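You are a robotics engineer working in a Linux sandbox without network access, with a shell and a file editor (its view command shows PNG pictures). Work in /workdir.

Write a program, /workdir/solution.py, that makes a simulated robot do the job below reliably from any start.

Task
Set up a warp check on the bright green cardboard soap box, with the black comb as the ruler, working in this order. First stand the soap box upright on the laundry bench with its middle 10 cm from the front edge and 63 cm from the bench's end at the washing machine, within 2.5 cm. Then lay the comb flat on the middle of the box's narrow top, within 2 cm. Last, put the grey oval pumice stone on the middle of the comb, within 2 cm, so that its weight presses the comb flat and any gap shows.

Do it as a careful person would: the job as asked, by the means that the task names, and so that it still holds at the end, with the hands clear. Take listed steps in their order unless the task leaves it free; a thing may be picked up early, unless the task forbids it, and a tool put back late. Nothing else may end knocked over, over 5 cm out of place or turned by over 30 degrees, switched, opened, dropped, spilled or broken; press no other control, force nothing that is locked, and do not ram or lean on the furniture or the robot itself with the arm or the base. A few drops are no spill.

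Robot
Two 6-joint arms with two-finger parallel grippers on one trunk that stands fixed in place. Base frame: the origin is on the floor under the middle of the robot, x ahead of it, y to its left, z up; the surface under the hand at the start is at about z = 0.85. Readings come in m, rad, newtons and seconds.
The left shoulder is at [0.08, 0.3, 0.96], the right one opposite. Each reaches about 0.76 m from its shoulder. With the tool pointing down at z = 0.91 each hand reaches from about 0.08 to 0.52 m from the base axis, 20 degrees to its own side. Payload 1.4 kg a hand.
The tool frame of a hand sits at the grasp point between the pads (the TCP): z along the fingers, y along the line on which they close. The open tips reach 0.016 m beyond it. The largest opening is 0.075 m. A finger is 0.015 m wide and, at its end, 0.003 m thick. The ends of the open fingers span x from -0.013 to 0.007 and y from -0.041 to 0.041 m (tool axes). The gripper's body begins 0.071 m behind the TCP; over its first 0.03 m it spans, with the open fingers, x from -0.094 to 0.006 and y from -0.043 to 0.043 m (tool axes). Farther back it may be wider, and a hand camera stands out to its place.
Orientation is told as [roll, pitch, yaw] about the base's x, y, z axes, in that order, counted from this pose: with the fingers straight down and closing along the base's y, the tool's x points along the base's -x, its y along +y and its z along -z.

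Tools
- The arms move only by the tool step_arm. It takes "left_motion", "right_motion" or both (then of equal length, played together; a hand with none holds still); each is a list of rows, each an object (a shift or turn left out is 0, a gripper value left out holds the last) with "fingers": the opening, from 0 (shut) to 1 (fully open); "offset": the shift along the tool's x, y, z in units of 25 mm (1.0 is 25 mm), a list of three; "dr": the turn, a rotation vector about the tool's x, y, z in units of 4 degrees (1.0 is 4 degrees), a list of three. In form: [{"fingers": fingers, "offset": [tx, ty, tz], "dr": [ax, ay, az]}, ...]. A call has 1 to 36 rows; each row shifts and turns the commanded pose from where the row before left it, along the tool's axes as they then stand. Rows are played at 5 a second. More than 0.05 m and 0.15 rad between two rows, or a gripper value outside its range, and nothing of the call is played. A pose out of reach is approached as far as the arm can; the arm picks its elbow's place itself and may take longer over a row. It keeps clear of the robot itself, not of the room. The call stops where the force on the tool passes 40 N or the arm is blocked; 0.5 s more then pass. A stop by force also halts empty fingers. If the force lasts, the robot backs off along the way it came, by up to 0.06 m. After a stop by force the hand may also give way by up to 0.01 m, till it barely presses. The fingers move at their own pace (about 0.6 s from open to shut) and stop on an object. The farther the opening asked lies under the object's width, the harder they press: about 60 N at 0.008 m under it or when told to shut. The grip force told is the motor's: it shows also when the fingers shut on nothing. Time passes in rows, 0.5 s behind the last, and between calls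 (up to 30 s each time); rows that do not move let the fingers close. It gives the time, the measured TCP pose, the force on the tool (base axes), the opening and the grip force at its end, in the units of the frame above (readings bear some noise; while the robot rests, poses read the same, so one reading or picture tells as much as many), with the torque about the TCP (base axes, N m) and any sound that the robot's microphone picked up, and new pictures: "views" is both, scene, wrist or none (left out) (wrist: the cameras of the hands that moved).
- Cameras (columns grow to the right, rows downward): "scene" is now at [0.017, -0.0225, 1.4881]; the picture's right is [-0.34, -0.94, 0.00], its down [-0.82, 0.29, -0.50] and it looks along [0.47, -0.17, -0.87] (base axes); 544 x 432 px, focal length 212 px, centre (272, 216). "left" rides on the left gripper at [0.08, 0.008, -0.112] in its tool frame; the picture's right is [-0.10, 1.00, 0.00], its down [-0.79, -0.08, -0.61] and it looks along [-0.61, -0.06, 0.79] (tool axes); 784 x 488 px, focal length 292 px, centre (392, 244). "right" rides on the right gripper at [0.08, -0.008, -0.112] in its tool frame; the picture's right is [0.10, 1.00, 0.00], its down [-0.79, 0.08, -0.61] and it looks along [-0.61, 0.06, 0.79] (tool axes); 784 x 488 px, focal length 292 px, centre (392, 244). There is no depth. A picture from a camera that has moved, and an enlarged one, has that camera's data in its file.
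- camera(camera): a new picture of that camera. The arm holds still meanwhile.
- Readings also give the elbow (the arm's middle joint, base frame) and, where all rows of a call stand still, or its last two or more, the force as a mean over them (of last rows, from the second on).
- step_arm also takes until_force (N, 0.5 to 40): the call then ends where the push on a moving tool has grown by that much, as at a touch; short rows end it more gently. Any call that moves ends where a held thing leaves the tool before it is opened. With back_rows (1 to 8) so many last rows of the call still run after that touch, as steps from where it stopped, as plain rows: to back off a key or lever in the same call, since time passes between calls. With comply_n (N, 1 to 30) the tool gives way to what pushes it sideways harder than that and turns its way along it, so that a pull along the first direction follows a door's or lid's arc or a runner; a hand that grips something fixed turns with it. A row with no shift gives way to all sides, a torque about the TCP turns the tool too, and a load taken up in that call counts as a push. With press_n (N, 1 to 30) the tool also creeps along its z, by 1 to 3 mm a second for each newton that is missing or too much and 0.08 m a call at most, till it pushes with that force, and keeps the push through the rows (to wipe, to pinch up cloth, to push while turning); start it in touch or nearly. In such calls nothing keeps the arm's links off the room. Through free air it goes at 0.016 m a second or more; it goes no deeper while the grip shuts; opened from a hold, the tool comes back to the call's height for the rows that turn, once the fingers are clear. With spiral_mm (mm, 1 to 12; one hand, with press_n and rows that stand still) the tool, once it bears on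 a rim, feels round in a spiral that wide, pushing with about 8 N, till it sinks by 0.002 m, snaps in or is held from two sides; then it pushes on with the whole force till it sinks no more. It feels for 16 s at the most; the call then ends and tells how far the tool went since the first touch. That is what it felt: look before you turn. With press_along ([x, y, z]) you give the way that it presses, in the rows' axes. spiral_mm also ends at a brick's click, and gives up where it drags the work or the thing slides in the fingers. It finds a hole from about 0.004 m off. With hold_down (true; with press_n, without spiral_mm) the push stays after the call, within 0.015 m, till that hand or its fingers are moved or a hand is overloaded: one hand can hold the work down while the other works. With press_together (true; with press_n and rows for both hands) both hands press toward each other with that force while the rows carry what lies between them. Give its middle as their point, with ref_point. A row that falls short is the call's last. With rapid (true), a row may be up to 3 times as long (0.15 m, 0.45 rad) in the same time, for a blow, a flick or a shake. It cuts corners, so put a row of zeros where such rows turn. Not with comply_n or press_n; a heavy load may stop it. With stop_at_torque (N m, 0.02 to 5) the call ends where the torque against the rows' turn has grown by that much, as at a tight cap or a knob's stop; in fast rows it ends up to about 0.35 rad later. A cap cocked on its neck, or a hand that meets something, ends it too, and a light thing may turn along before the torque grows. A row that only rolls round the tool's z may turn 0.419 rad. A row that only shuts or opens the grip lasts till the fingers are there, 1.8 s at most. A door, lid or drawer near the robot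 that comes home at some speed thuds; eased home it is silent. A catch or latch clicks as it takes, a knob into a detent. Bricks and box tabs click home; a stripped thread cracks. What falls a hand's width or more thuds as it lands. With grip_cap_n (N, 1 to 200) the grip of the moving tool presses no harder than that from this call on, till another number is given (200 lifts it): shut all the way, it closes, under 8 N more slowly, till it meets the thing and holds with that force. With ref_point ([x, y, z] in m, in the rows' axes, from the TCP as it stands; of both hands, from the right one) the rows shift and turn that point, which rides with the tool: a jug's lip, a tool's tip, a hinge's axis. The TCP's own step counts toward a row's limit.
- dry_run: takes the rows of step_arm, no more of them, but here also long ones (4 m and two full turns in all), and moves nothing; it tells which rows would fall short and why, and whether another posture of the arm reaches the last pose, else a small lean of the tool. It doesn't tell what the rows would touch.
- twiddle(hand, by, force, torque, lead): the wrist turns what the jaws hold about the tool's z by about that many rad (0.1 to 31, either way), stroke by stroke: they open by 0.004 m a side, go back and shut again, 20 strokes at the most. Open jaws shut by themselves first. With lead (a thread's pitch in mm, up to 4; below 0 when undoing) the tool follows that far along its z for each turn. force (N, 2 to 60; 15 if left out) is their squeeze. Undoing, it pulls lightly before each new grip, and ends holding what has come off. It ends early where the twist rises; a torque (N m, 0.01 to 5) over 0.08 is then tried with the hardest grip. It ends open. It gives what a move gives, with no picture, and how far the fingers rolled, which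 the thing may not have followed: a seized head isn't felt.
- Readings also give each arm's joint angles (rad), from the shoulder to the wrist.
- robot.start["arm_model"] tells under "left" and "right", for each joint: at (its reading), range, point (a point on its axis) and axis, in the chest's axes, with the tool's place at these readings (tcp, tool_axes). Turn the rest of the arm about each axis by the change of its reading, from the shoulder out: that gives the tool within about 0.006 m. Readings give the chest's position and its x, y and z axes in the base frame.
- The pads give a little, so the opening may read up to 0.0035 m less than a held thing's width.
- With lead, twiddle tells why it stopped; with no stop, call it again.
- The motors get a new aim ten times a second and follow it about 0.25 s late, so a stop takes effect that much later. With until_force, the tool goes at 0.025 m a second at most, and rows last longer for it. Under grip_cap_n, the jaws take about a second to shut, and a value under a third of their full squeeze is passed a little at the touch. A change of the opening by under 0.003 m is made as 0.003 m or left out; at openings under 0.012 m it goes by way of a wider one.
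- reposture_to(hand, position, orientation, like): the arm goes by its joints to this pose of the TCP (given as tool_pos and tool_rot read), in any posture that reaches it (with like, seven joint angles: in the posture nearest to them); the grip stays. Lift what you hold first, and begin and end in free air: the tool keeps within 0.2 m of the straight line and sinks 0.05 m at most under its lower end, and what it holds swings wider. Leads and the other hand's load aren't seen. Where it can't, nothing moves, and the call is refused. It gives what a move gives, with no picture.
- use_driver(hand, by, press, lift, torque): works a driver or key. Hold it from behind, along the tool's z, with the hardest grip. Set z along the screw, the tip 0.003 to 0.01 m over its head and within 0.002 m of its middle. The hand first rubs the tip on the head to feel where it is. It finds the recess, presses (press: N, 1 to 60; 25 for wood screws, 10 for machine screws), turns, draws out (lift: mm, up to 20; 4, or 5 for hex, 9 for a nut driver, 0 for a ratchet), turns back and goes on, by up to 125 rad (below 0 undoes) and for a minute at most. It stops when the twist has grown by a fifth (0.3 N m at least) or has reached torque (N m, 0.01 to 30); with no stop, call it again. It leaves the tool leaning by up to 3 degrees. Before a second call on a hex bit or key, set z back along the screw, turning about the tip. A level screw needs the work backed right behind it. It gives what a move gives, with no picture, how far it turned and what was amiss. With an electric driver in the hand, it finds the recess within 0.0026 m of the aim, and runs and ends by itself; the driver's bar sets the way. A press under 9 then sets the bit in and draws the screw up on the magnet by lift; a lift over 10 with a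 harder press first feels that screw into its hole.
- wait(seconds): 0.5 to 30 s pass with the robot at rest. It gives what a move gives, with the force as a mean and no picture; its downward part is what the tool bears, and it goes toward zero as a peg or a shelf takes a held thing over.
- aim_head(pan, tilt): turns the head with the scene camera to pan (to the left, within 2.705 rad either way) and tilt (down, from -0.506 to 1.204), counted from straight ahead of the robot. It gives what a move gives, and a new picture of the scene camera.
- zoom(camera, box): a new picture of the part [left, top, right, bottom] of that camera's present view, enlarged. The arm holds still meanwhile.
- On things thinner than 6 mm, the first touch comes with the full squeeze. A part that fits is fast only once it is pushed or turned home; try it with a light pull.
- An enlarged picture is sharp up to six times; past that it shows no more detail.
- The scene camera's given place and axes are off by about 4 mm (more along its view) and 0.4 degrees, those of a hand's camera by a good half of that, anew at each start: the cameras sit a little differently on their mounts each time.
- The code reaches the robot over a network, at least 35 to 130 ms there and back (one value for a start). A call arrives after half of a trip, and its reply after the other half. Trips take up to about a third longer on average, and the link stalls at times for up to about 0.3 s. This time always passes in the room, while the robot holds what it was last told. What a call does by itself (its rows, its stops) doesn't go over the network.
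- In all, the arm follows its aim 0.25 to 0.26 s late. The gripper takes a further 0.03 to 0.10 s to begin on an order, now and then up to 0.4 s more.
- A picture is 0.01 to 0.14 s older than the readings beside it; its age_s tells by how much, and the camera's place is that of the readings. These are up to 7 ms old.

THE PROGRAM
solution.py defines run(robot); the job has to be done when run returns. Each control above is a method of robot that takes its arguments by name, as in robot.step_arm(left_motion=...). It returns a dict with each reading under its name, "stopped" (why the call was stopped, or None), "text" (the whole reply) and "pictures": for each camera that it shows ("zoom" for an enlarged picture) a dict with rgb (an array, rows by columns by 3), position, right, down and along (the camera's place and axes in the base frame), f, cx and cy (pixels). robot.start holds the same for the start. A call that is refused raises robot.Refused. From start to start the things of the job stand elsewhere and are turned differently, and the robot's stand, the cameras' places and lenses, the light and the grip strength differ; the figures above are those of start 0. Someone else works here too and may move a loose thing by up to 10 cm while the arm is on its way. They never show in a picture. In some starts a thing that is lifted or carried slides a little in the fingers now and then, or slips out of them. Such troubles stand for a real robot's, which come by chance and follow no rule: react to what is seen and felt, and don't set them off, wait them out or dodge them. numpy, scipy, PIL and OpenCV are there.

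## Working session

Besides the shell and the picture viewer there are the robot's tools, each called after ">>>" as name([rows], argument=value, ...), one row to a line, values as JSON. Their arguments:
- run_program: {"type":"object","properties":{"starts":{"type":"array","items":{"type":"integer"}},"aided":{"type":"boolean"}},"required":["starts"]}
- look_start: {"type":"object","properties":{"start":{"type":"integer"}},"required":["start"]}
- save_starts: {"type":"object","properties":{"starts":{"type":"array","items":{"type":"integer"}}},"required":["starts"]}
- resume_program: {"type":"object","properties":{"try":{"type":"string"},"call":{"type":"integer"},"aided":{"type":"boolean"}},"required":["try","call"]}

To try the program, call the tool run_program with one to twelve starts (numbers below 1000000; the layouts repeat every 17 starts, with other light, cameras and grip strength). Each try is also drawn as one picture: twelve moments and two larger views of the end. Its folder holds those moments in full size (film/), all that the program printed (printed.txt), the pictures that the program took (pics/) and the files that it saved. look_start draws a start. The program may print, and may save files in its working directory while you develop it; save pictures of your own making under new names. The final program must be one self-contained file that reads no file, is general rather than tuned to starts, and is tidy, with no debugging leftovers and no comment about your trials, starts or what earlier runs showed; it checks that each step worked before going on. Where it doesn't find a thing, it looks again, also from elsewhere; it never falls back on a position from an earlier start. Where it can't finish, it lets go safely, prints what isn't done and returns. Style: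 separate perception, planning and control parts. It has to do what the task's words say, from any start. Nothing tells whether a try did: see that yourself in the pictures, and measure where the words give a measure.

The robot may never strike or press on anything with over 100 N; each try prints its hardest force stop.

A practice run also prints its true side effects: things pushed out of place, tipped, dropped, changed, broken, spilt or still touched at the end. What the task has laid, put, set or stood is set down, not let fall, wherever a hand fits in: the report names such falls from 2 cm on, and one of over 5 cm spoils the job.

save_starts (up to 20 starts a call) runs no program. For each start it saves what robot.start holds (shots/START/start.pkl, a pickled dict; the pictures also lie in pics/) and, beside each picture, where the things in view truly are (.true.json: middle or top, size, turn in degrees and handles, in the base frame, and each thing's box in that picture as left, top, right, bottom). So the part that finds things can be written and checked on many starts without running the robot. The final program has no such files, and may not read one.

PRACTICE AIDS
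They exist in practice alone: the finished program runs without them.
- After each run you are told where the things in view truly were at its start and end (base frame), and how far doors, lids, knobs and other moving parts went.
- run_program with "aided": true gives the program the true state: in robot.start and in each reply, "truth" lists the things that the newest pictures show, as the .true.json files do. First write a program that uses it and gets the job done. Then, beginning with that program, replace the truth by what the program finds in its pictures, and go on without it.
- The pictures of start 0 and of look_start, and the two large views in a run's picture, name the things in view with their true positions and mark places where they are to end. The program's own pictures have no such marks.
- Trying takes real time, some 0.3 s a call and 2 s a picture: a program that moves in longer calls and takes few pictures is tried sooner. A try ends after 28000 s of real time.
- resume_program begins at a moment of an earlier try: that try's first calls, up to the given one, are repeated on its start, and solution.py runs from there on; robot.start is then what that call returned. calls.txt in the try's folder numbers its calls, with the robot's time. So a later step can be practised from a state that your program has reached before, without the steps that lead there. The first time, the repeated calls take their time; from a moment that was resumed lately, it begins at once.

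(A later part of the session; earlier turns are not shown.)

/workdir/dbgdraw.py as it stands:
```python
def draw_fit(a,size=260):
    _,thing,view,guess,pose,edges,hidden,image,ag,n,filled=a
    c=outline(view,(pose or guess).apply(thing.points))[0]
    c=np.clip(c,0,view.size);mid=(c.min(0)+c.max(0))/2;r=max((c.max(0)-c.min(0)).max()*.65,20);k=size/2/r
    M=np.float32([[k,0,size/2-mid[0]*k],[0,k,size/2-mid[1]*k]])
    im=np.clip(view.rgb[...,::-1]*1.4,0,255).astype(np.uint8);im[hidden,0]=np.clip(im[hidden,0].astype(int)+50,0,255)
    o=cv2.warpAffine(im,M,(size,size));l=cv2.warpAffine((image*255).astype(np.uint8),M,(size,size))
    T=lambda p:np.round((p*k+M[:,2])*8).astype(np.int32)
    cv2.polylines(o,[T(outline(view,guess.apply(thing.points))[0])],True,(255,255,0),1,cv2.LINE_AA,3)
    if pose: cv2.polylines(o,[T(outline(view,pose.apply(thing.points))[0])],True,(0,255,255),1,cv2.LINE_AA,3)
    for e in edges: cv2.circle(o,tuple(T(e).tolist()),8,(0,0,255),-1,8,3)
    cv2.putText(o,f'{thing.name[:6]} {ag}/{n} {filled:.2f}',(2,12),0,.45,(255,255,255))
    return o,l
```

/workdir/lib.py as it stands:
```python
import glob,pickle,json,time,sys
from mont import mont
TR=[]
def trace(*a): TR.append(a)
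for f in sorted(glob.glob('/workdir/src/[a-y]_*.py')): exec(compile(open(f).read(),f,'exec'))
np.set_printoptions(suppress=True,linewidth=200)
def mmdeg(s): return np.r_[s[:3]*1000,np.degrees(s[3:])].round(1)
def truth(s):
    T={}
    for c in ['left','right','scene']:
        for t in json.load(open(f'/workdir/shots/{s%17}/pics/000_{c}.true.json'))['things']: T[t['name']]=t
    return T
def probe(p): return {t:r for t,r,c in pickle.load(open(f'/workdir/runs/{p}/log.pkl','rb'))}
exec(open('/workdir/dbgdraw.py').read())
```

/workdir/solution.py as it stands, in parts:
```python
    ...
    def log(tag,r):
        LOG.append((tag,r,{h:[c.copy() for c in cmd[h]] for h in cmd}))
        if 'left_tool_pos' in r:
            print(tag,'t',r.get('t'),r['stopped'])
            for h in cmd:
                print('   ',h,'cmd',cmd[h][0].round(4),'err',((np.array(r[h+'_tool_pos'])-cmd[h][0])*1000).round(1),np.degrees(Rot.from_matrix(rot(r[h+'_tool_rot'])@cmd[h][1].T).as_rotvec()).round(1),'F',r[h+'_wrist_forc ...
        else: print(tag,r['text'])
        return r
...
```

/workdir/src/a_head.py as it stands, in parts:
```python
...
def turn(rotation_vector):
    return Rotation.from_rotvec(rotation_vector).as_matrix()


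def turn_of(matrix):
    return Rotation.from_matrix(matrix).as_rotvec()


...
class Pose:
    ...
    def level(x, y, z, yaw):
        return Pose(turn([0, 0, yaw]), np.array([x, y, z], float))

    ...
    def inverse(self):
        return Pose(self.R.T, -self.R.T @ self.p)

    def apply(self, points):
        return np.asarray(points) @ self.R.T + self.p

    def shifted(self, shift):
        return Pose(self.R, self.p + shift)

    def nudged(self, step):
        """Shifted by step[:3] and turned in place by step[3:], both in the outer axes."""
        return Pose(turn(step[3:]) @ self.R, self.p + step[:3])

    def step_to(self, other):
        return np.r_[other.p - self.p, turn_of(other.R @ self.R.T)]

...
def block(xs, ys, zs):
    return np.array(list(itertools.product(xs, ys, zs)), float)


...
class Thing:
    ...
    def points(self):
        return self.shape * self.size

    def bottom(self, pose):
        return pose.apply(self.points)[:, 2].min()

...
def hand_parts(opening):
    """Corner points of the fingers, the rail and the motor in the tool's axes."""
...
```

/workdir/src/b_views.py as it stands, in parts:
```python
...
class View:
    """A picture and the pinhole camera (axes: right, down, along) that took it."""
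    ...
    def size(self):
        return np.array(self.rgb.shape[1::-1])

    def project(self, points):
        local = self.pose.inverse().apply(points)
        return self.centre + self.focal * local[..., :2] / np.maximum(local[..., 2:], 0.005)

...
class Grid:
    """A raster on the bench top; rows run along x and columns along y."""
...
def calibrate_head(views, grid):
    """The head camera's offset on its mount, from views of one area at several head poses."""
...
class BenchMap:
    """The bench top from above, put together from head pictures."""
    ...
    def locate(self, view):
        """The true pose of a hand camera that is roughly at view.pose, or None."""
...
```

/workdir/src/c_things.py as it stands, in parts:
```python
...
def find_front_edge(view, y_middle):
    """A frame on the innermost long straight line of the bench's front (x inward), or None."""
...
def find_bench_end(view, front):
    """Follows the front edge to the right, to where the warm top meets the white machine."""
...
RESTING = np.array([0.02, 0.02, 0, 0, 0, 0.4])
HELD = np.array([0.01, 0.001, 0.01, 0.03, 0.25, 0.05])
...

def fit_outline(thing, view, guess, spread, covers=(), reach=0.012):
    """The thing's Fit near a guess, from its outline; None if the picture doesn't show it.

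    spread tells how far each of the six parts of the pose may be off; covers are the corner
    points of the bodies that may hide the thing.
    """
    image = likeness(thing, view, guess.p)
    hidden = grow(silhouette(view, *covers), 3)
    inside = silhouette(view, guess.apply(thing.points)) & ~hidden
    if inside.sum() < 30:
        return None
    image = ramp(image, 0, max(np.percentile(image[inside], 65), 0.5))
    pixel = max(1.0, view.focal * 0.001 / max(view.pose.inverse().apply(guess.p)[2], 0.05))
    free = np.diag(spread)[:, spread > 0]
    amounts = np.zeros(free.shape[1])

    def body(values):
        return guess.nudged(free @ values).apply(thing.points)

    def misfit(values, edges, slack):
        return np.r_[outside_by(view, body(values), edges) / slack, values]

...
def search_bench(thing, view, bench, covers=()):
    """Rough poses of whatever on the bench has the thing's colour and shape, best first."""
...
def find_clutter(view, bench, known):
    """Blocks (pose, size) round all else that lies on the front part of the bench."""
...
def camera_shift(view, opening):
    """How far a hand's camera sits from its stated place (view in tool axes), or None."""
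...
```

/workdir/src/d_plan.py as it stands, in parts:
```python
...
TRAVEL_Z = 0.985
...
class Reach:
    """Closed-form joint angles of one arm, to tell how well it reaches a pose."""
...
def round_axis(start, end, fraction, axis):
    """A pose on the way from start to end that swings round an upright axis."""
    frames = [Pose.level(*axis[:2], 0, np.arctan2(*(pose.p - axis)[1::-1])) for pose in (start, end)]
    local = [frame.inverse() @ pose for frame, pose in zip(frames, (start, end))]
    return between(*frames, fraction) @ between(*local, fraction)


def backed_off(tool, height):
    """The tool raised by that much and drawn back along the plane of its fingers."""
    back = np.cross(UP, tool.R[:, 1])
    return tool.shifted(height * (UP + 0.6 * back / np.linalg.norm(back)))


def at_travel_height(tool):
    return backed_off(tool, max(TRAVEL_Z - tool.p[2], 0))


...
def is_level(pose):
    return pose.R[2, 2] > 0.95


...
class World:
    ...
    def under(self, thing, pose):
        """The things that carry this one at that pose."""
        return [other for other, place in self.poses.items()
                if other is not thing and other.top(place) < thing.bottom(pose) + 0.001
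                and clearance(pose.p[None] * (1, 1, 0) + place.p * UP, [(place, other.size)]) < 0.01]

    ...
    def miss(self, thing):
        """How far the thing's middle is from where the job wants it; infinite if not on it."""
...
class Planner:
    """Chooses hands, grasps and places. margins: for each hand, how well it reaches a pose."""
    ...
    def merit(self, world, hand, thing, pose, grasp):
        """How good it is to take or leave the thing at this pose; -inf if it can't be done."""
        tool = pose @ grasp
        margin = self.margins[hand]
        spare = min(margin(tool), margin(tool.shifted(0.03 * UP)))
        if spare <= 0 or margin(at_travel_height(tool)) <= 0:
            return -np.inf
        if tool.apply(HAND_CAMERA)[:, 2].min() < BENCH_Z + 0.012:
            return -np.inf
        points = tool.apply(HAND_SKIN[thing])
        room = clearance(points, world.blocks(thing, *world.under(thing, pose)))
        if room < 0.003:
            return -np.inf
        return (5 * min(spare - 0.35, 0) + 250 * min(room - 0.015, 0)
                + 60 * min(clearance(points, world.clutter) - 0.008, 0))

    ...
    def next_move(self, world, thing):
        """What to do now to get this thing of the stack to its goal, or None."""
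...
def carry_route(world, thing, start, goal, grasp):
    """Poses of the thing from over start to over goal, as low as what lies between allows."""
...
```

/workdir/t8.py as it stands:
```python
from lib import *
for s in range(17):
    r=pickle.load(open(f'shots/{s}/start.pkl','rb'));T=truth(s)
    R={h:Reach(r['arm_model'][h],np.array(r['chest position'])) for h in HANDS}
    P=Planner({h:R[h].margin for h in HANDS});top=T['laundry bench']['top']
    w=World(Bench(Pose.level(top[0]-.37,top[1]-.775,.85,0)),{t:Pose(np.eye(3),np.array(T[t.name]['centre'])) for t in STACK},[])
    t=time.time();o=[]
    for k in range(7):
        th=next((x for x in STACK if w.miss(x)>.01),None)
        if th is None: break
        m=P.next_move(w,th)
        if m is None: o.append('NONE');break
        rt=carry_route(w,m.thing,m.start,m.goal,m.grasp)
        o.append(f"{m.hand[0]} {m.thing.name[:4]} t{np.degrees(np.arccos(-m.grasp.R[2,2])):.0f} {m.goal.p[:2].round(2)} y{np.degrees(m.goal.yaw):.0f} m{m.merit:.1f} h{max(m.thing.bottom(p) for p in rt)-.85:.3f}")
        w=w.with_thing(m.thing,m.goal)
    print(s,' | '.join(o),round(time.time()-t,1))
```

```bash
cd /workdir && sed -i 's/< BENCH_Z + 0.012:/< BENCH_Z + 0.035:/' src/d_plan.py && cat > src/e_control.py <<'E'
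# ======================================================================================
# Control: the head and the arms
# ======================================================================================

ROW_SHIFT, ROW_TURN, MOST_ROWS = 0.025, np.radians(4), 36


class Trouble(Exception):
    """A step went wrong; the job takes a new look and goes on from what it sees."""


class Head:
    FRONT = (0.0, 0.92)

    def __init__(self, robot):
        self.robot = robot
        self.offset = IDENTITY
        self.wide = View.of(robot.start["pictures"]["scene"])

    def corrected(self, view):
        return view.at(view.pose @ self.offset)

    def aim(self, pan, tilt):
        self.wide = View.of(self.robot.aim_head(pan=pan, tilt=tilt)["pictures"]["scene"])

    def zoom(self, points):
        """An enlarged picture that shows these points."""
        pixels = np.clip(self.corrected(self.wide).project(points), 0, self.wide.size)
        half = np.maximum(np.ptp(pixels, axis=0) / 2, self.wide.size / 12)
        middle = np.clip((pixels.min(0) + pixels.max(0)) / 2, half, self.wide.size - half)
        box = [int(value) for value in np.r_[middle - half, middle + half]]
        reply = self.robot.zoom(camera="scene", box=box)
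        return self.corrected(View.of(reply["pictures"]["zoom"]))

    def close_up(self, point):
        return self.zoom(point + block((-0.14, 0.14), (-0.14, 0.14), (0,)))


class Arm:
    """One arm. Its poses are true ones: the motors' readings, corrected by its camera."""

    def __init__(self, robot, name):
        self.robot, self.name = robot, name
        self.reach = Reach(robot.start["arm_model"][name], np.array(robot.start["chest position"]))
        self.error = IDENTITY
        self.shifts = []
        self.view = None
        self.note(robot.start)
        self.command = self.reading
        self.parked = False

    def note(self, reply):
        axes = Rotation.from_euler("xyz", reply[f"{self.name}_tool_rot"]).as_matrix() @ TOOL_DOWN
        self.reading = Pose(axes, np.array(reply[f"{self.name}_tool_pos"], float))
        self.width = reply[f"{self.name}_grip_width"]
        self.elbow = np.array(reply[f"{self.name}_elbow"], float)
        if self.name in reply["pictures"]:
            view = View.of(reply["pictures"][self.name])
            self.view = view.at(self.reading.inverse() @ view.pose)

    @property
    def pose(self):
        return self.reading @ self.error

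    def margin(self, pose):
        return self.reach.margin(pose @ self.error.inverse())

    def bodies(self, from_outside=False):
        """The parts of the arm that can hide things from its own camera, or from the head's."""
        parts = [self.pose.apply(part) for part in hand_parts(self.width)]
        if from_outside:
            wrist = self.pose.apply(self.reach.centre_in_tool - (0, 0, self.reach.wrist))
            stalk = np.vstack([HAND_CAMERA, block((-0.02,), (-0.02, 0.02), (-0.17, -0.11))])
            parts.append(self.pose.apply(stalk))
            for ends in ((parts[3].mean(0), wrist), (wrist, self.elbow)):
                parts.append(np.vstack([end + 0.08 * CUBOID for end in ends]))
        return parts

    def see(self, bench_map, empty=False):
        """Corrects the pose by the last picture. Gives that picture at its true place."""
        shift = camera_shift(self.view, self.width) if empty else None
        if shift is not None:
            self.shifts.append(shift)
        mount = self.view.pose.shifted(np.median(self.shifts, axis=0) if self.shifts else 0)
        camera = bench_map.locate(self.view.at(self.pose @ mount))
        if camera is not None:
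            error = self.reading.inverse() @ camera @ mount.inverse()
            if np.linalg.norm(error.p) < 0.03 and np.linalg.norm(turn_of(error.R)) < 0.25:
                self.error = error
        trace("see", self, shift, camera)  # DEBUG
        return self.view.at(self.pose @ mount)

    def play(self, commands, opening=None, picture=False, **options):
        """Sends commanded poses, one a row, and raises Trouble if the arm is stopped."""
        rows, last = [], self.command
        for command in commands:
            step = IDENTITY.step_to(last.inverse() @ command)
            rows.append({"offset": (step[:3] / ROW_SHIFT).tolist(),
                         "dr": (step[3:] / ROW_TURN).tolist()})
            last = command
        if opening is not None:
            rows[0]["fingers"] = float(np.clip(opening / MAX_OPENING, 0, 1))
        self.parked = False
        for first in range(0, len(rows), MOST_ROWS):
            part = rows[first:first + MOST_ROWS]
            if picture and first + len(part) == len(rows):
                options["views"] = "wrist"
            reply = self.robot.step_arm(**{f"{self.name}_motion": part}, **options)
            self.note(reply)
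            self.command = commands[first + len(part) - 1]
            trace("play", self, len(part), reply)  # DEBUG
            if reply["stopped"]:
                self.command = self.reading
                raise Trouble(f"the {self.name} arm stopped: {reply['stopped']}")

    def follow(self, commands, pace, **options):
        """Goes through commanded poses at up to pace metres a row, easing in and out."""
        corners = [self.command, *commands]
        steps = np.array([a.step_to(b) for a, b in zip(corners, corners[1:])])
        costs = np.maximum(np.linalg.norm(steps[:, :3], axis=1) / pace,
                           np.linalg.norm(steps[:, 3:], axis=1) / min(4 * pace, 0.12))
        marks = np.r_[0, (costs + 1e-6).cumsum()]
        speeds = np.ones(int(marks[-1]) + 3)
        speeds[[0, -1]] = 0.4
        places = np.interp(speeds.cumsum() / speeds.sum() * marks[-1], marks, range(len(marks)))
        legs = np.minimum(places.astype(int), len(steps) - 1)
        rows = [corners[leg].nudged(steps[leg] * (place - leg)) for leg, place in zip(legs, places)]
        self.play(rows + rows[-1:], **options)

    def move(self, *poses, pace=0.02, **options):
        self.follow([pose @ self.error.inverse() for pose in poses], pace, **options)
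        if np.linalg.norm(self.pose.p - poses[-1].p) > 0.03:
            raise Trouble(f"the {self.name} arm didn't get where it was sent")

    def correct(self, target, **options):
        """Adds what is still missing to the command, which takes up the joints' sag."""
        self.follow([self.command.nudged(self.pose.step_to(target))], 0.012, **options)

    def settle(self, target, within=0.0015, tries=4):
        for _ in range(tries):
            gap = self.pose.step_to(target)
            if np.linalg.norm(gap[:3]) < within and np.linalg.norm(gap[3:]) < 0.015:
                return
            self.correct(target)

    def hold_still(self, rows=1, **options):
        self.play([self.command] * rows, **options)

    def travel(self, pose, **options):
        """Rises clear of the things, swings round the shoulder and comes down to the pose."""
        ends = [at_travel_height(self.pose), at_travel_height(pose)]
        swing = [round_axis(*ends, fraction, self.reach.base) for fraction in np.linspace(0, 1, 9)]
        self.move(*swing, pose, pace=0.035, **options)

    def park(self):
        """Goes to the robot's side, out of the head's sight of the bench."""
        if not self.parked:
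            heading = Pose.level(*self.reach.base[:2], 0, np.sign(self.reach.base[1]) * 1.45)
            self.travel(heading @ Pose(turn([0, -0.15, 0]) @ TOOL_DOWN, np.array([0.22, 0, TRAVEL_Z])))
            self.parked = True


E
cat > src/f_job.py <<'E'
# ======================================================================================
# The job
# ======================================================================================

MOST_MOVES = 24
MOST_TROUBLES = 10


class Job:
    def __init__(self, robot):
        self.robot = robot
        self.head = Head(robot)
        self.arms = {name: Arm(robot, name) for name in HANDS}
        self.planner = Planner({name: arm.margin for name, arm in self.arms.items()})
        self.map = BenchMap(Grid(0.15, 0.9, -0.8, 0.7))
        self.world = None

    # ---- Looking ---------------------------------------------------------------------

    def survey(self):
        """Calibrates the head, finds the bench's edges and maps its top."""
        for arm in self.arms.values():
            arm.move(arm.pose.shifted(0.08 * UP), picture=True)
        first_poses = [(arm, arm.reading, arm.width) for arm in self.arms.values()]
        self.clear_hands()

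        middle = Grid(0.3, 0.72, -0.3, 0.12)
        views = []
        for pan, tilt in (Head.FRONT, (0.45, 1.2), (0.1, 0.45), (-0.9, 0.7)):
            self.head.aim(pan, tilt)
            views.append(self.head.zoom(middle.corners()))
        self.head.offset = calibrate_head(views, middle)
        trace("head", self.head.offset)  # DEBUG
        for view in views:
            self.map.add(self.head.corrected(view))

        self.world = World(self.find_bench(), {}, [])
        self.head.aim(*Head.FRONT)
        for y in (-0.64, -0.25, 0.14):
            self.map.add(self.head.zoom(Grid(0.26, 0.74, y, y + 0.42).corners()))
        for arm, reading, width in first_poses:
            now = arm.reading, arm.width
            arm.reading, arm.width = reading, width
            arm.see(self.map, empty=True)
            arm.reading, arm.width = now

    def find_bench(self):
        for pan, tilt, y in ((-0.6, 0.8, -0.15), (-0.3, 0.95, 0.0), (-0.9, 0.7, -0.3)):
            self.head.aim(pan, tilt)
            front = find_front_edge(self.head.zoom(Grid(0.2, 0.55, y - 0.2, y + 0.2).corners()), y)
            if front is not None:
                view = self.head.zoom(front.apply(block((0, 0.35), (-0.4 - y, -1.05 - y), (0,))))
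                bench = find_bench_end(view, front)
                if bench is not None:
                    trace("mark", bench.mark, bench.corner.yaw)  # DEBUG
                    return bench
        raise Trouble("the bench's front edge or its end at the washing machine wasn't found")

    def clear_hands(self):
        for arm in self.arms.values():
            arm.park()

    def covers(self, thing, pose):
        """The other things that stand high enough to hide this one."""
        return [place.apply(other.points) for other, place in self.world.poses.items()
                if other is not thing and other.top(place) > thing.top(pose) + 0.002]

    def confirm(self, thing, view, pose, arm_bodies=()):
        """The thing's Fit if the picture shows it resting near this pose."""
        return fit_outline(thing, view, pose, RESTING, [*arm_bodies, *self.covers(thing, pose)])

    def find(self, thing, overview, last):
        """Looks where the thing was last, then on the stack, then all over the bench."""
        close_ups = []

        def fit_near(guess):
            if not any(np.linalg.norm(point - guess.p) < 0.04 for point, _ in close_ups):
                close_ups.append((guess.p, self.head.close_up(guess.p)))
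            _, view = min(close_ups, key=lambda shot: np.linalg.norm(shot[0] - guess.p))
            return self.confirm(thing, view, guess)

        if last is not None:
            fit = self.confirm(thing, overview, last)
            if fit is None or thing.bottom(last) > BENCH_Z + 0.002 or self.covers(thing, last):
                fit = fit_near(last)
            if fit is not None:
                return fit.pose
        others = [pose.apply(other.points) for other, pose in self.world.poses.items()
                  if other is not thing]
        fits = [fit_near(guess) for guess in search_bench(thing, overview, self.world.bench)[:9]]
        fits = [fit for fit in fits if fit is not None]
        if fits:
            return max(fits, key=lambda fit: fit.support + 0.05 * is_level(fit.pose)).pose
        return None

    def look(self):
        """Brings the world up to date from the head camera, with the hands out of the way."""
        self.clear_hands()
        poses, bench = self.world.poses, self.world.bench
        overview = self.head.zoom(Grid(0.28, 0.8, -0.56, 0.5).corners())
        for thing in STACK[::-1]:
            pose = self.find(thing, overview, poses.pop(thing, None))
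            if pose is not None:
                poses[thing] = pose
        self.world.clutter = find_clutter(overview, bench, [pose.apply(thing.points)
                                                            for thing, pose in poses.items()])
        trace("world", self.world)  # DEBUG

    # ---- Handling --------------------------------------------------------------------

    def track(self, arm, thing, pose):
        """The thing's pose as the open hand's camera now shows it."""
        fit = self.confirm(thing, arm.see(self.map, empty=True), pose, arm.bodies())
        if fit is None:
            fit = self.confirm(thing, self.head.close_up(pose.p), pose, arm.bodies(True))
        if fit is None:
            raise Trouble(f"the {thing.name} is no longer where it was")
        self.world.poses[thing] = fit.pose
        return fit.pose

    def pick(self, arm, move):
        """Closes the fingers on the thing. Gives its pose in the tool's axes."""
        thing = move.thing
        above = thing.size[2] - thing.tip_height + 0.012
        arm.travel(backed_off(move.start @ move.grasp, above + 0.03),
                   opening=thing.opening, picture=True)
        pose = self.track(arm, thing, move.start)
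        arm.correct(backed_off(pose @ move.grasp, above), picture=True)
        pose = self.track(arm, thing, pose)
        tool = pose @ move.grasp
        arm.settle(backed_off(tool, above), within=0.003, tries=2)
        arm.correct(tool.shifted(0.006 * UP), picture=True)
        self.track(arm, thing, pose)
        arm.settle(tool, within=0.001)
        arm.hold_still(7, opening=0, grip_cap_n=thing.grip_force, picture=True)
        view = arm.see(self.map)
        if not self.holds(arm, thing):
            arm.hold_still(3, opening=thing.opening)
            raise Trouble(f"the fingers didn't close on the {thing.name}")
        hold = arm.pose.inverse() @ pose
        hold = hold.nudged([0, -hold.p[1], 0, 0, 0, 0])
        fit = fit_outline(thing, view, arm.pose @ hold, RESTING / 4, arm.bodies())
        trace("grasp", arm, tool, hold, fit and arm.pose.inverse() @ fit.pose)  # DEBUG
        if fit is not None:
            hold = arm.pose.inverse() @ fit.pose
        self.in_hand(arm, thing, view, hold)  # DEBUG
        return hold

    @staticmethod
    def holds(arm, thing):
        return -0.009 < arm.width - thing.size[1] < 0.004

    def in_hand(self, arm, thing, view, hold):
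        """The held thing's pose in the tool's axes, as the hand's camera shows it."""
        fit = fit_outline(thing, view, arm.pose @ hold, HELD, arm.bodies(), axes=arm.pose.R)
        trace("held", arm, hold, fit and arm.pose.inverse() @ fit.pose)  # DEBUG
        return hold if fit is None else arm.pose.inverse() @ fit.pose

    def carry(self, arm, thing, hold, poses):
        arm.move(*[pose @ hold.inverse() for pose in poses], picture=True)
        if not self.holds(arm, thing):
            raise Trouble(f"the {thing.name} slipped out of the fingers")
        view = arm.see(self.map)
        return view, self.in_hand(arm, thing, view, hold)

    def place(self, arm, move, hold):
        thing, goal = move.thing, move.goal
        route = carry_route(self.world, thing, arm.pose @ hold, goal, hold.inverse())
        near = next(k for k, pose in enumerate(route)
                    if np.linalg.norm((pose.p - goal.p)[:2]) < 0.075)
        view, hold = self.carry(arm, thing, hold, route[:near + 1])
        covers = [*arm.bodies(), (arm.pose @ hold).apply(thing.points)]
        for support in self.world.under(thing, goal):
            fit = self.confirm(support, view, self.world.poses[support], covers)
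            trace("support", support, self.world.poses[support], fit)  # DEBUG
        view, hold = self.carry(arm, thing, hold, route[near:])
        tool = goal @ hold.inverse()
        arm.settle(tool.shifted(0.012 * UP), within=0.002, tries=2)
        arm.correct(tool.shifted(0.005 * UP), picture=True)
        view = arm.see(self.map)
        hold = self.in_hand(arm, thing, view, hold)
        arm.settle(goal @ hold.inverse(), within=0.001)
        trace("release", arm, goal, arm.pose @ hold)  # DEBUG
        self.world.poses[thing] = goal
        arm.hold_still(3, opening=thing.size[1] + 0.012)
        arm.move(backed_off(arm.pose, thing.size[2] - thing.tip_height + 0.015), pace=0.01)

    # ---- The order of the work -------------------------------------------------------

    def unfinished(self, share):
        """The first thing that misses its place by more than this share of its tolerance."""
        return next((thing for thing in STACK
                     if self.world.miss(thing) > share * thing.tolerance), None)

    def work(self):
        self.survey()
        troubles = 0
        for _ in range(MOST_MOVES):
            self.look()
            thing = self.unfinished(0.6)
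            if thing is None:
                return
            move = thing in self.world.poses and self.planner.next_move(self.world, thing)
            trace("move", move)  # DEBUG
            if not move:
                raise Trouble(f"no way to move the {thing.name}")
            arm = self.arms[move.hand]
            try:
                self.place(arm, move, self.pick(arm, move))
            except Trouble as trouble:
                print(f"Trying again: {trouble}.")
                troubles += 1
                if troubles > 2:
                    raise


def run(robot):
    job = Job(robot)
    try:
        job.work()
        print("Done.")
    except Trouble as trouble:
        print(f"Not done: {trouble}.")
E
python3 - <<'E'
s=open('src/c_things.py').read()
s=s.replace("covers=(), reach=0.012):","covers=(), reach=0.012, axes=np.eye(3)):")
s=s.replace("free = np.diag(spread)[:, spread > 0]","free = np.kron(np.eye(2), axes) @ np.diag(spread)[:, spread > 0]")
s=s.replace('''    spread tells how far each of the six parts of the pose may be off; covers are the corner
    points of the bodies that may hide the thing.''','''    spread tells how far the guess may be shifted along the axes and turned about them; covers
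    are the corner points of the bodies that may hide the thing.''')
open('src/c_things.py','w').write(s)
E
cat > dbgtail.py <<'E'


import pickle, traceback, time
_LOG=open('log.txt','w');_FITS=[];_RAW=[];_STATE={}
np.set_printoptions(suppress=True,linewidth=200)
def _md(s): return ' '.join(f'{x:.1f}' for x in s[:3]*1000)+' / '+' '.join(f'{x:.1f}' for x in np.degrees(s[3:]))
def _w(*a): print(*a,file=_LOG,flush=True)
def _ps(p): return f'{p.p.round(4).tolist()} y{np.degrees(p.yaw):.1f}'+('' if is_level(p) else ' TIPPED')
def trace(k,*a):
    if k=='fit':
        th,view,guess,pose,edges,hidden,image,ag,n,fl=a
        im=draw_fit((k,)+a,200)[0];cv2.putText(im,str(len(_FITS)),(2,195),0,.5,(255,255,255));_FITS.append(im)
        _w(f'   fit#{len(_FITS)-1} {th.name} f{view.focal:.0f}',pose and _md(guess.step_to(pose)),f'{ag}/{n} {fl:.2f}')
        _RAW.append((th.name,cv2.imencode('.png',view.rgb)[1] if not _RAW or _STATE.get('rgb') is not view.rgb else None,view.pose.R,view.pose.p,view.focal,view.centre,guess.R,guess.p,np.packbits(hidden)));_STATE['rgb']=view.rgb
    elif k=='play':
        arm,n,r=a;_w(f"  play {arm.name[0]} t{r['t']} n{n} at {arm.pose.p.round(4).tolist()} lag {_md(arm.command.step_to(arm.reading))} F{r[arm.name+'_wrist_force']} w{arm.width} g{r[arm.name+'_finger_force']}",r['stopped'] or '',*[f'{q}={v}' for q,v in r.items() if 'sound' in q or 'heard' in q])
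    elif k=='see':
        arm,shift,cam=a;_w('   see',arm.name[0],'err',_md(arm.reading.step_to(arm.pose)),'shift',None if shift is None else (shift*1000).round(1),_STATE.pop('loc',None),'FAILED' if cam is None else '')
    elif k=='locate': _STATE['loc']=a
    elif k=='head': _w('head',_md(IDENTITY.step_to(a[0])))
    elif k=='world': _w('WORLD',*[f'{t.name[:4]} {_ps(p)} miss {a[0].miss(t)*1000:.1f};' for t,p in a[0].poses.items()],len(a[0].clutter))
    elif k=='move':
        m=a[0];_w('MOVE',m and f'{m.hand} {m.thing.name} tilt {np.degrees(np.arccos(-m.grasp.R[2,2])):.0f} to {_ps(m.goal)} merit {m.merit:.1f}')
    elif k=='grasp': _w(' GRASP off',_md(a[1].step_to(a[0].pose)),'fit',a[3] and _md(a[2].step_to(a[3])))
    elif k=='held': _w(' HELD',a[2] and _md(a[1].step_to(a[2])))
    elif k=='support': _w(' SUPPORT',a[0].name,a[2] and _md(a[1].step_to(a[2].pose)))
    elif k=='release': _w(' RELEASE off',_md(a[1].step_to(a[2])))
    else: _w(k,*a)
_run=run
def run(robot):
    import builtins
    globals()['print']=lambda *a,**k:(builtins.print(*a,**k),'file' in k or builtins.print('PRINT',*a,file=_LOG,flush=True))
    try: _run(robot)
    except Exception: _w(traceback.format_exc());raise
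    finally:
        ims=_FITS+[np.zeros((200,200,3),np.uint8)]*(-len(_FITS)%8)
        if ims: cv2.imwrite('fits.png',np.vstack([np.hstack(ims[i:i+8]) for i in range(0,len(ims),8)]))
        pickle.dump(_RAW,open('fits.pkl','wb'));_LOG.flush()
E
cat > build.py <<'E'
import glob,sys
s=''.join(open(f).read() for f in sorted(glob.glob('/workdir/src/[a-y]_*.py')))
if 'final' in sys.argv: s=''.join(l for l in s.splitlines(True) if not l.rstrip().endswith('# DEBUG'))
else: s+='\n\n'+open('/workdir/dbgdraw.py').read()+open('/workdir/dbgtail.py').read()+''.join(open(f).read() for f in sys.argv[1:])
compile(s,'solution.py','exec');open('/workdir/solution.py','w').write(s)
E
python3 build.py
```

```text
(no output)
```

>>> run_program(starts=[0])

```text
start 0: the program ran to its end; ended at 45 s after 32 calls; force stops 0; side effects: none; picture: runs/005_start0/film.png
truly, at the start (base frame, m): soap box middle [0.544, 0.018, 0.879], turned 0.0 degrees; laundry bench top [0.72, -0.005, 0.85], turned -90.0 degrees; comb middle [0.541, -0.223, 0.852], turned 0.0 degrees; pumice stone middle [0.428, 0.121, 0.864], turned 0.0 degrees; olive soap bar middle [0.67, -0.24, 0.865], turned -96.0 degrees; reading glasses middle [0.675, 0.37, 0.858], turned -86.0 degrees; bangle middle [0.68, 0.22, 0.854], turned -90.0 degrees; dosing cup middle [0.69, -0.36, 0.899], turned -90.0 degrees; cleaning cloth middle [0.487, -0.592, 0.851], its own corners [[0.371, -0.483, 0.851], [0.377, -0.701, 0.851], [0.597, -0.696, 0.851], [0.591, -0.478, 0.851]], 100% lying open; stain brush middle [0.665, -0.13, 0.867], turned -82.0 degrees; top peg drawer middle [0.571, 0.52, 0.656], slid to 0.0 (shut 0.0, open 0.43); rechargeable battery middle [0.66, -0.036, 0.857], turned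 -90.0 degrees; rechargeable battery middle [0.675, 0.044, 0.857], turned -90.0 degrees; capsule bowl middle [0.71, -0.52, 0.876], turned -90.0 degrees; top mending drawer middle [0.571, 0.04, 0.656], slid to 0.0 (shut 0.0, open 0.43); hand washer crank middle [0.685, 0.6, 0.967], turned to 0.0 degrees (shut 0.0, open 360.0)
truly, at the end (base frame, m): soap box middle [0.63, 0.009, 0.879], turned 2.0 degrees; comb middle [0.541, -0.223, 0.852], turned 0.0 degrees; pumice stone middle [0.428, 0.121, 0.864], turned 0.0 degrees; cleaning cloth middle [0.487, -0.592, 0.851], its own corners [[0.371, -0.483, 0.851], [0.377, -0.701, 0.851], [0.597, -0.696, 0.851], [0.591, -0.478, 0.851]], 100% lying open
truly, parts that move: top peg drawer slides from 0 (shut) to 430 (open) mm: 0 at the start, 0 to 0 on the way, 0 at the end; top mending drawer slides from 0 (shut) to 430 (open) mm: 0 at the start, 0 to 0 on the way, 0 at the end; hand washer crank turns from 0 (shut) to 360 (open) degrees: 0 at the start, 0 to 0 on the way, 0 at the end; right arm of the reading glasses turns from 0 (shut) to 92 (open) degrees: -0 at the start, -0 to -0 on the way, -0 at the end; left arm of the reading glasses turns from 0 (shut) to 92 (open) degrees: -0 at the start, -0 to -0 on the way, -0 at the end; ultrasonic start button slides from 0 (shut) to 3 (open) mm: -0 at the start, -0 to -0 on the way, -0 at the end; left charger spring contact slides from 0 (shut) to 4 (open) mm: -0 at the start, -0 to -0 on the way, -0 at the end; right charger spring contact slides from 0 (shut) to 4 (open) mm: -0 at the start, -0 to -0 on the way, -0 at the end
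Trying again: the soap box is no longer where it was.
Not done: no way to move the soap box.
```

```bash
cd /workdir && cut -c1-170 runs/005_start0/log.txt
```

```text
  play r t2.2 n8 at [0.3962, -0.3002, 0.9597] lag -1.4 -0.1 -4.5 / -0.0 0.9 0.2 F[0.5, -0.5, -1.3] w0.0751 g0.0 
  play l t4.5 n8 at [0.3974, 0.2976, 0.9584] lag -0.6 -0.4 -7.3 / 0.0 0.9 -0.0 F[-0.9, -0.7, -1.3] w0.0751 g0.1 
  play r t8.5 n17 at [0.0869, -0.5198, 0.9849] lag 0.4 -1.4 -0.1 / 0.2 0.1 0.2 F[0.4, -3.3, 1.0] w0.0751 g0.1 
  play l t12.5 n17 at [0.0882, 0.5173, 0.9846] lag 1.7 -1.1 -0.4 / -0.1 0.3 -0.2 F[1.7, 3.2, 1.1] w0.0751 g0.1 
head 3.5 -3.4 6.1 / 0.1 0.2 0.1
front 0.24182278 0.004615261
mark [ 0.45098678 -0.14542573  0.85      ] 0.0034906585039879024
   see r err 2.7 0.6 -0.4 / -0.3 0.8 3.4 shift [-2.4  2.5  1.3] (328, 298) 
   see l err 2.9 -0.8 -1.2 / 0.4 0.7 -3.0 shift [-0.6 -1.2 -0.7] (384, 349) 
search pumice stone [0.82, 0.81, 0.81]
   fit#0 pumice stone f1266 3.3 -0.6 0.0 / 0.0 0.0 -0.6 120/120 0.89
   fit#1 pumice stone f1266 3.3 -0.7 0.0 / 0.0 0.0 9.3 120/120 0.89
   fit#2 pumice stone f1266 3.3 -0.6 0.0 / 0.0 0.0 -10.6 120/120 0.89
search comb [0.78, 0.63, 0.6]
   fit#3 comb f1266 5.3 -0.3 0.0 / 0.0 0.0 0.0 114/120 0.93
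   fit#4 comb f1266 5.3 -0.3 0.0 / 0.0 0.0 10.0 114/120 0.93
   fit#5 comb f1266 5.3 -0.3 0.0 / 0.0 0.0 -10.0 114/120 0.93
search soap box [0.91, 0.76, 0.75, 0.55, 0.55, 0.54, 0.92, 0.8, 0.79]
   fit#6 soap box f1266 -1.3 -0.3 0.0 / 0.0 0.0 0.1 118/120 0.94
   fit#7 soap box f1266 0.6 -0.5 0.0 / 0.0 0.0 -0.1 117/120 0.96
   fit#8 soap box f1266 -1.3 -0.3 0.0 / 0.0 -0.0 -9.9 118/120 0.94
   fit#9 soap box f1266 -1.3 -0.3 0.0 / 0.0 0.0 10.1 118/120 0.94
   fit#10 soap box f1266 0.6 -0.5 0.0 / 0.0 0.0 -10.1 117/120 0.96
   fit#11 soap box f1266 0.6 -0.5 0.0 / 0.0 0.0 9.9 117/120 0.96
   fit#12 soap box f1266 -5.0 -1.8 0.0 / 0.0 0.0 17.9 20/120 0.57
   fit#13 soap box f1266 -6.6 -3.5 0.0 / -0.0 -0.0 10.1 15/120 0.56
   fit#14 soap box f1266 -7.0 -3.0 0.0 / -0.0 0.0 -1.2 17/120 0.57
WORLD pumi [0.4299, 0.1214, 0.864] y-0.6 miss inf; comb [0.5431, -0.2222, 0.852] y0.0 miss inf; soap [0.5453, 0.0181, 0.879] y-0.1 miss 188.8; 9
MOVE right soap box tilt 43 to [0.451, -0.1454, 0.879] y0.2 merit -0.7
  play r t34.3 n28 at [0.491, 0.0167, 0.9703] lag -2.3 -1.4 4.6 / 0.2 0.2 0.1 F[-7.9, -7.7, -3.3] w0.0641 g0.2 
   see r err 1.2 -1.9 -4.1 / -3.7 0.6 2.5 shift None (315, 271) 
   fit#15 soap box f292 0.7 0.1 0.0 / 0.0 0.0 0.2 120/120 0.94
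  play r t36.8 n7 at [0.5121, 0.019, 0.9375] lag -2.3 -0.6 6.4 / 0.2 -0.3 -0.1 F[-3.1, -2.4, 0.1] w0.0641 g0.1 
   see r err 1.2 -2.0 -4.5 / -3.8 0.7 2.4 shift None (322, 284) 
   fit#16 soap box f292 27.1 -7.2 0.0 / 0.0 0.0 -8.9 34/120 0.52
PRINT Trying again: the soap box is no longer where it was.
  play r t43.8 n29 at [0.086, -0.5221, 0.9841] lag -0.5 -3.7 -0.9 / -0.0 0.3 -0.3 F[1.2, -2.1, 0.6] w0.0641 g0.1 
   fit#17 pumice stone f340 1.3 -0.3 0.0 / 0.0 0.0 -2.7 99/120 0.78
   fit#18 pumice stone f1270 -0.0 0.1 0.0 / 0.0 0.0 0.2 120/120 0.88
   fit#19 comb f340 1.5 0.0 0.0 / 0.0 0.0 -0.2 117/120 0.78
   fit#20 comb f1266 0.1 0.0 0.0 / 0.0 0.0 -0.0 113/120 0.93
   fit#21 soap box f340 0.2 -11.2 0.0 / 0.0 0.0 1.3 33/120 0.34
   fit#22 soap box f1270 0.3 -11.7 0.0 / 0.0 0.0 2.0 32/120 0.34
search soap box [0.68, 0.66, 0.66, 0.74, 0.71, 0.71, 0.66, 0.66, 0.65]
   fit#23 soap box f1266 2.4 -2.1 0.0 / 0.0 0.0 -1.0 36/120 0.73
   fit#24 soap box f1266 2.6 -2.2 0.0 / 0.0 -0.0 8.8 37/120 0.73
   fit#25 soap box f1266 2.2 -2.1 0.0 / 0.0 0.0 -10.9 36/120 0.73
   fit#26 soap box f1266 -2.2 -2.5 0.0 / 0.0 0.0 13.4 35/120 0.67
   fit#27 soap box f1266 -5.5 -2.3 0.0 / 0.0 0.0 22.8 32/120 0.66
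   fit#28 soap box f1266 8.8 -2.1 0.0 / 0.0 0.0 5.0 39/120 0.67
   fit#29 soap box f1266 5.2 -12.5 0.0 / 0.0 0.0 -14.0 34/120 0.62
   fit#30 soap box f1266 -9.0 -12.2 0.0 / 0.0 0.0 -4.3 37/120 0.63
   fit#31 soap box f1266 -9.6 6.4 0.0 / 0.0 0.0 9.1 30/120 0.71
WORLD pumi [0.4299, 0.1215, 0.864] y-0.5 miss inf; comb [0.5432, -0.2222, 0.852] y0.0 miss inf; 8
MOVE False
PRINT Not done: no way to move the soap box.
```

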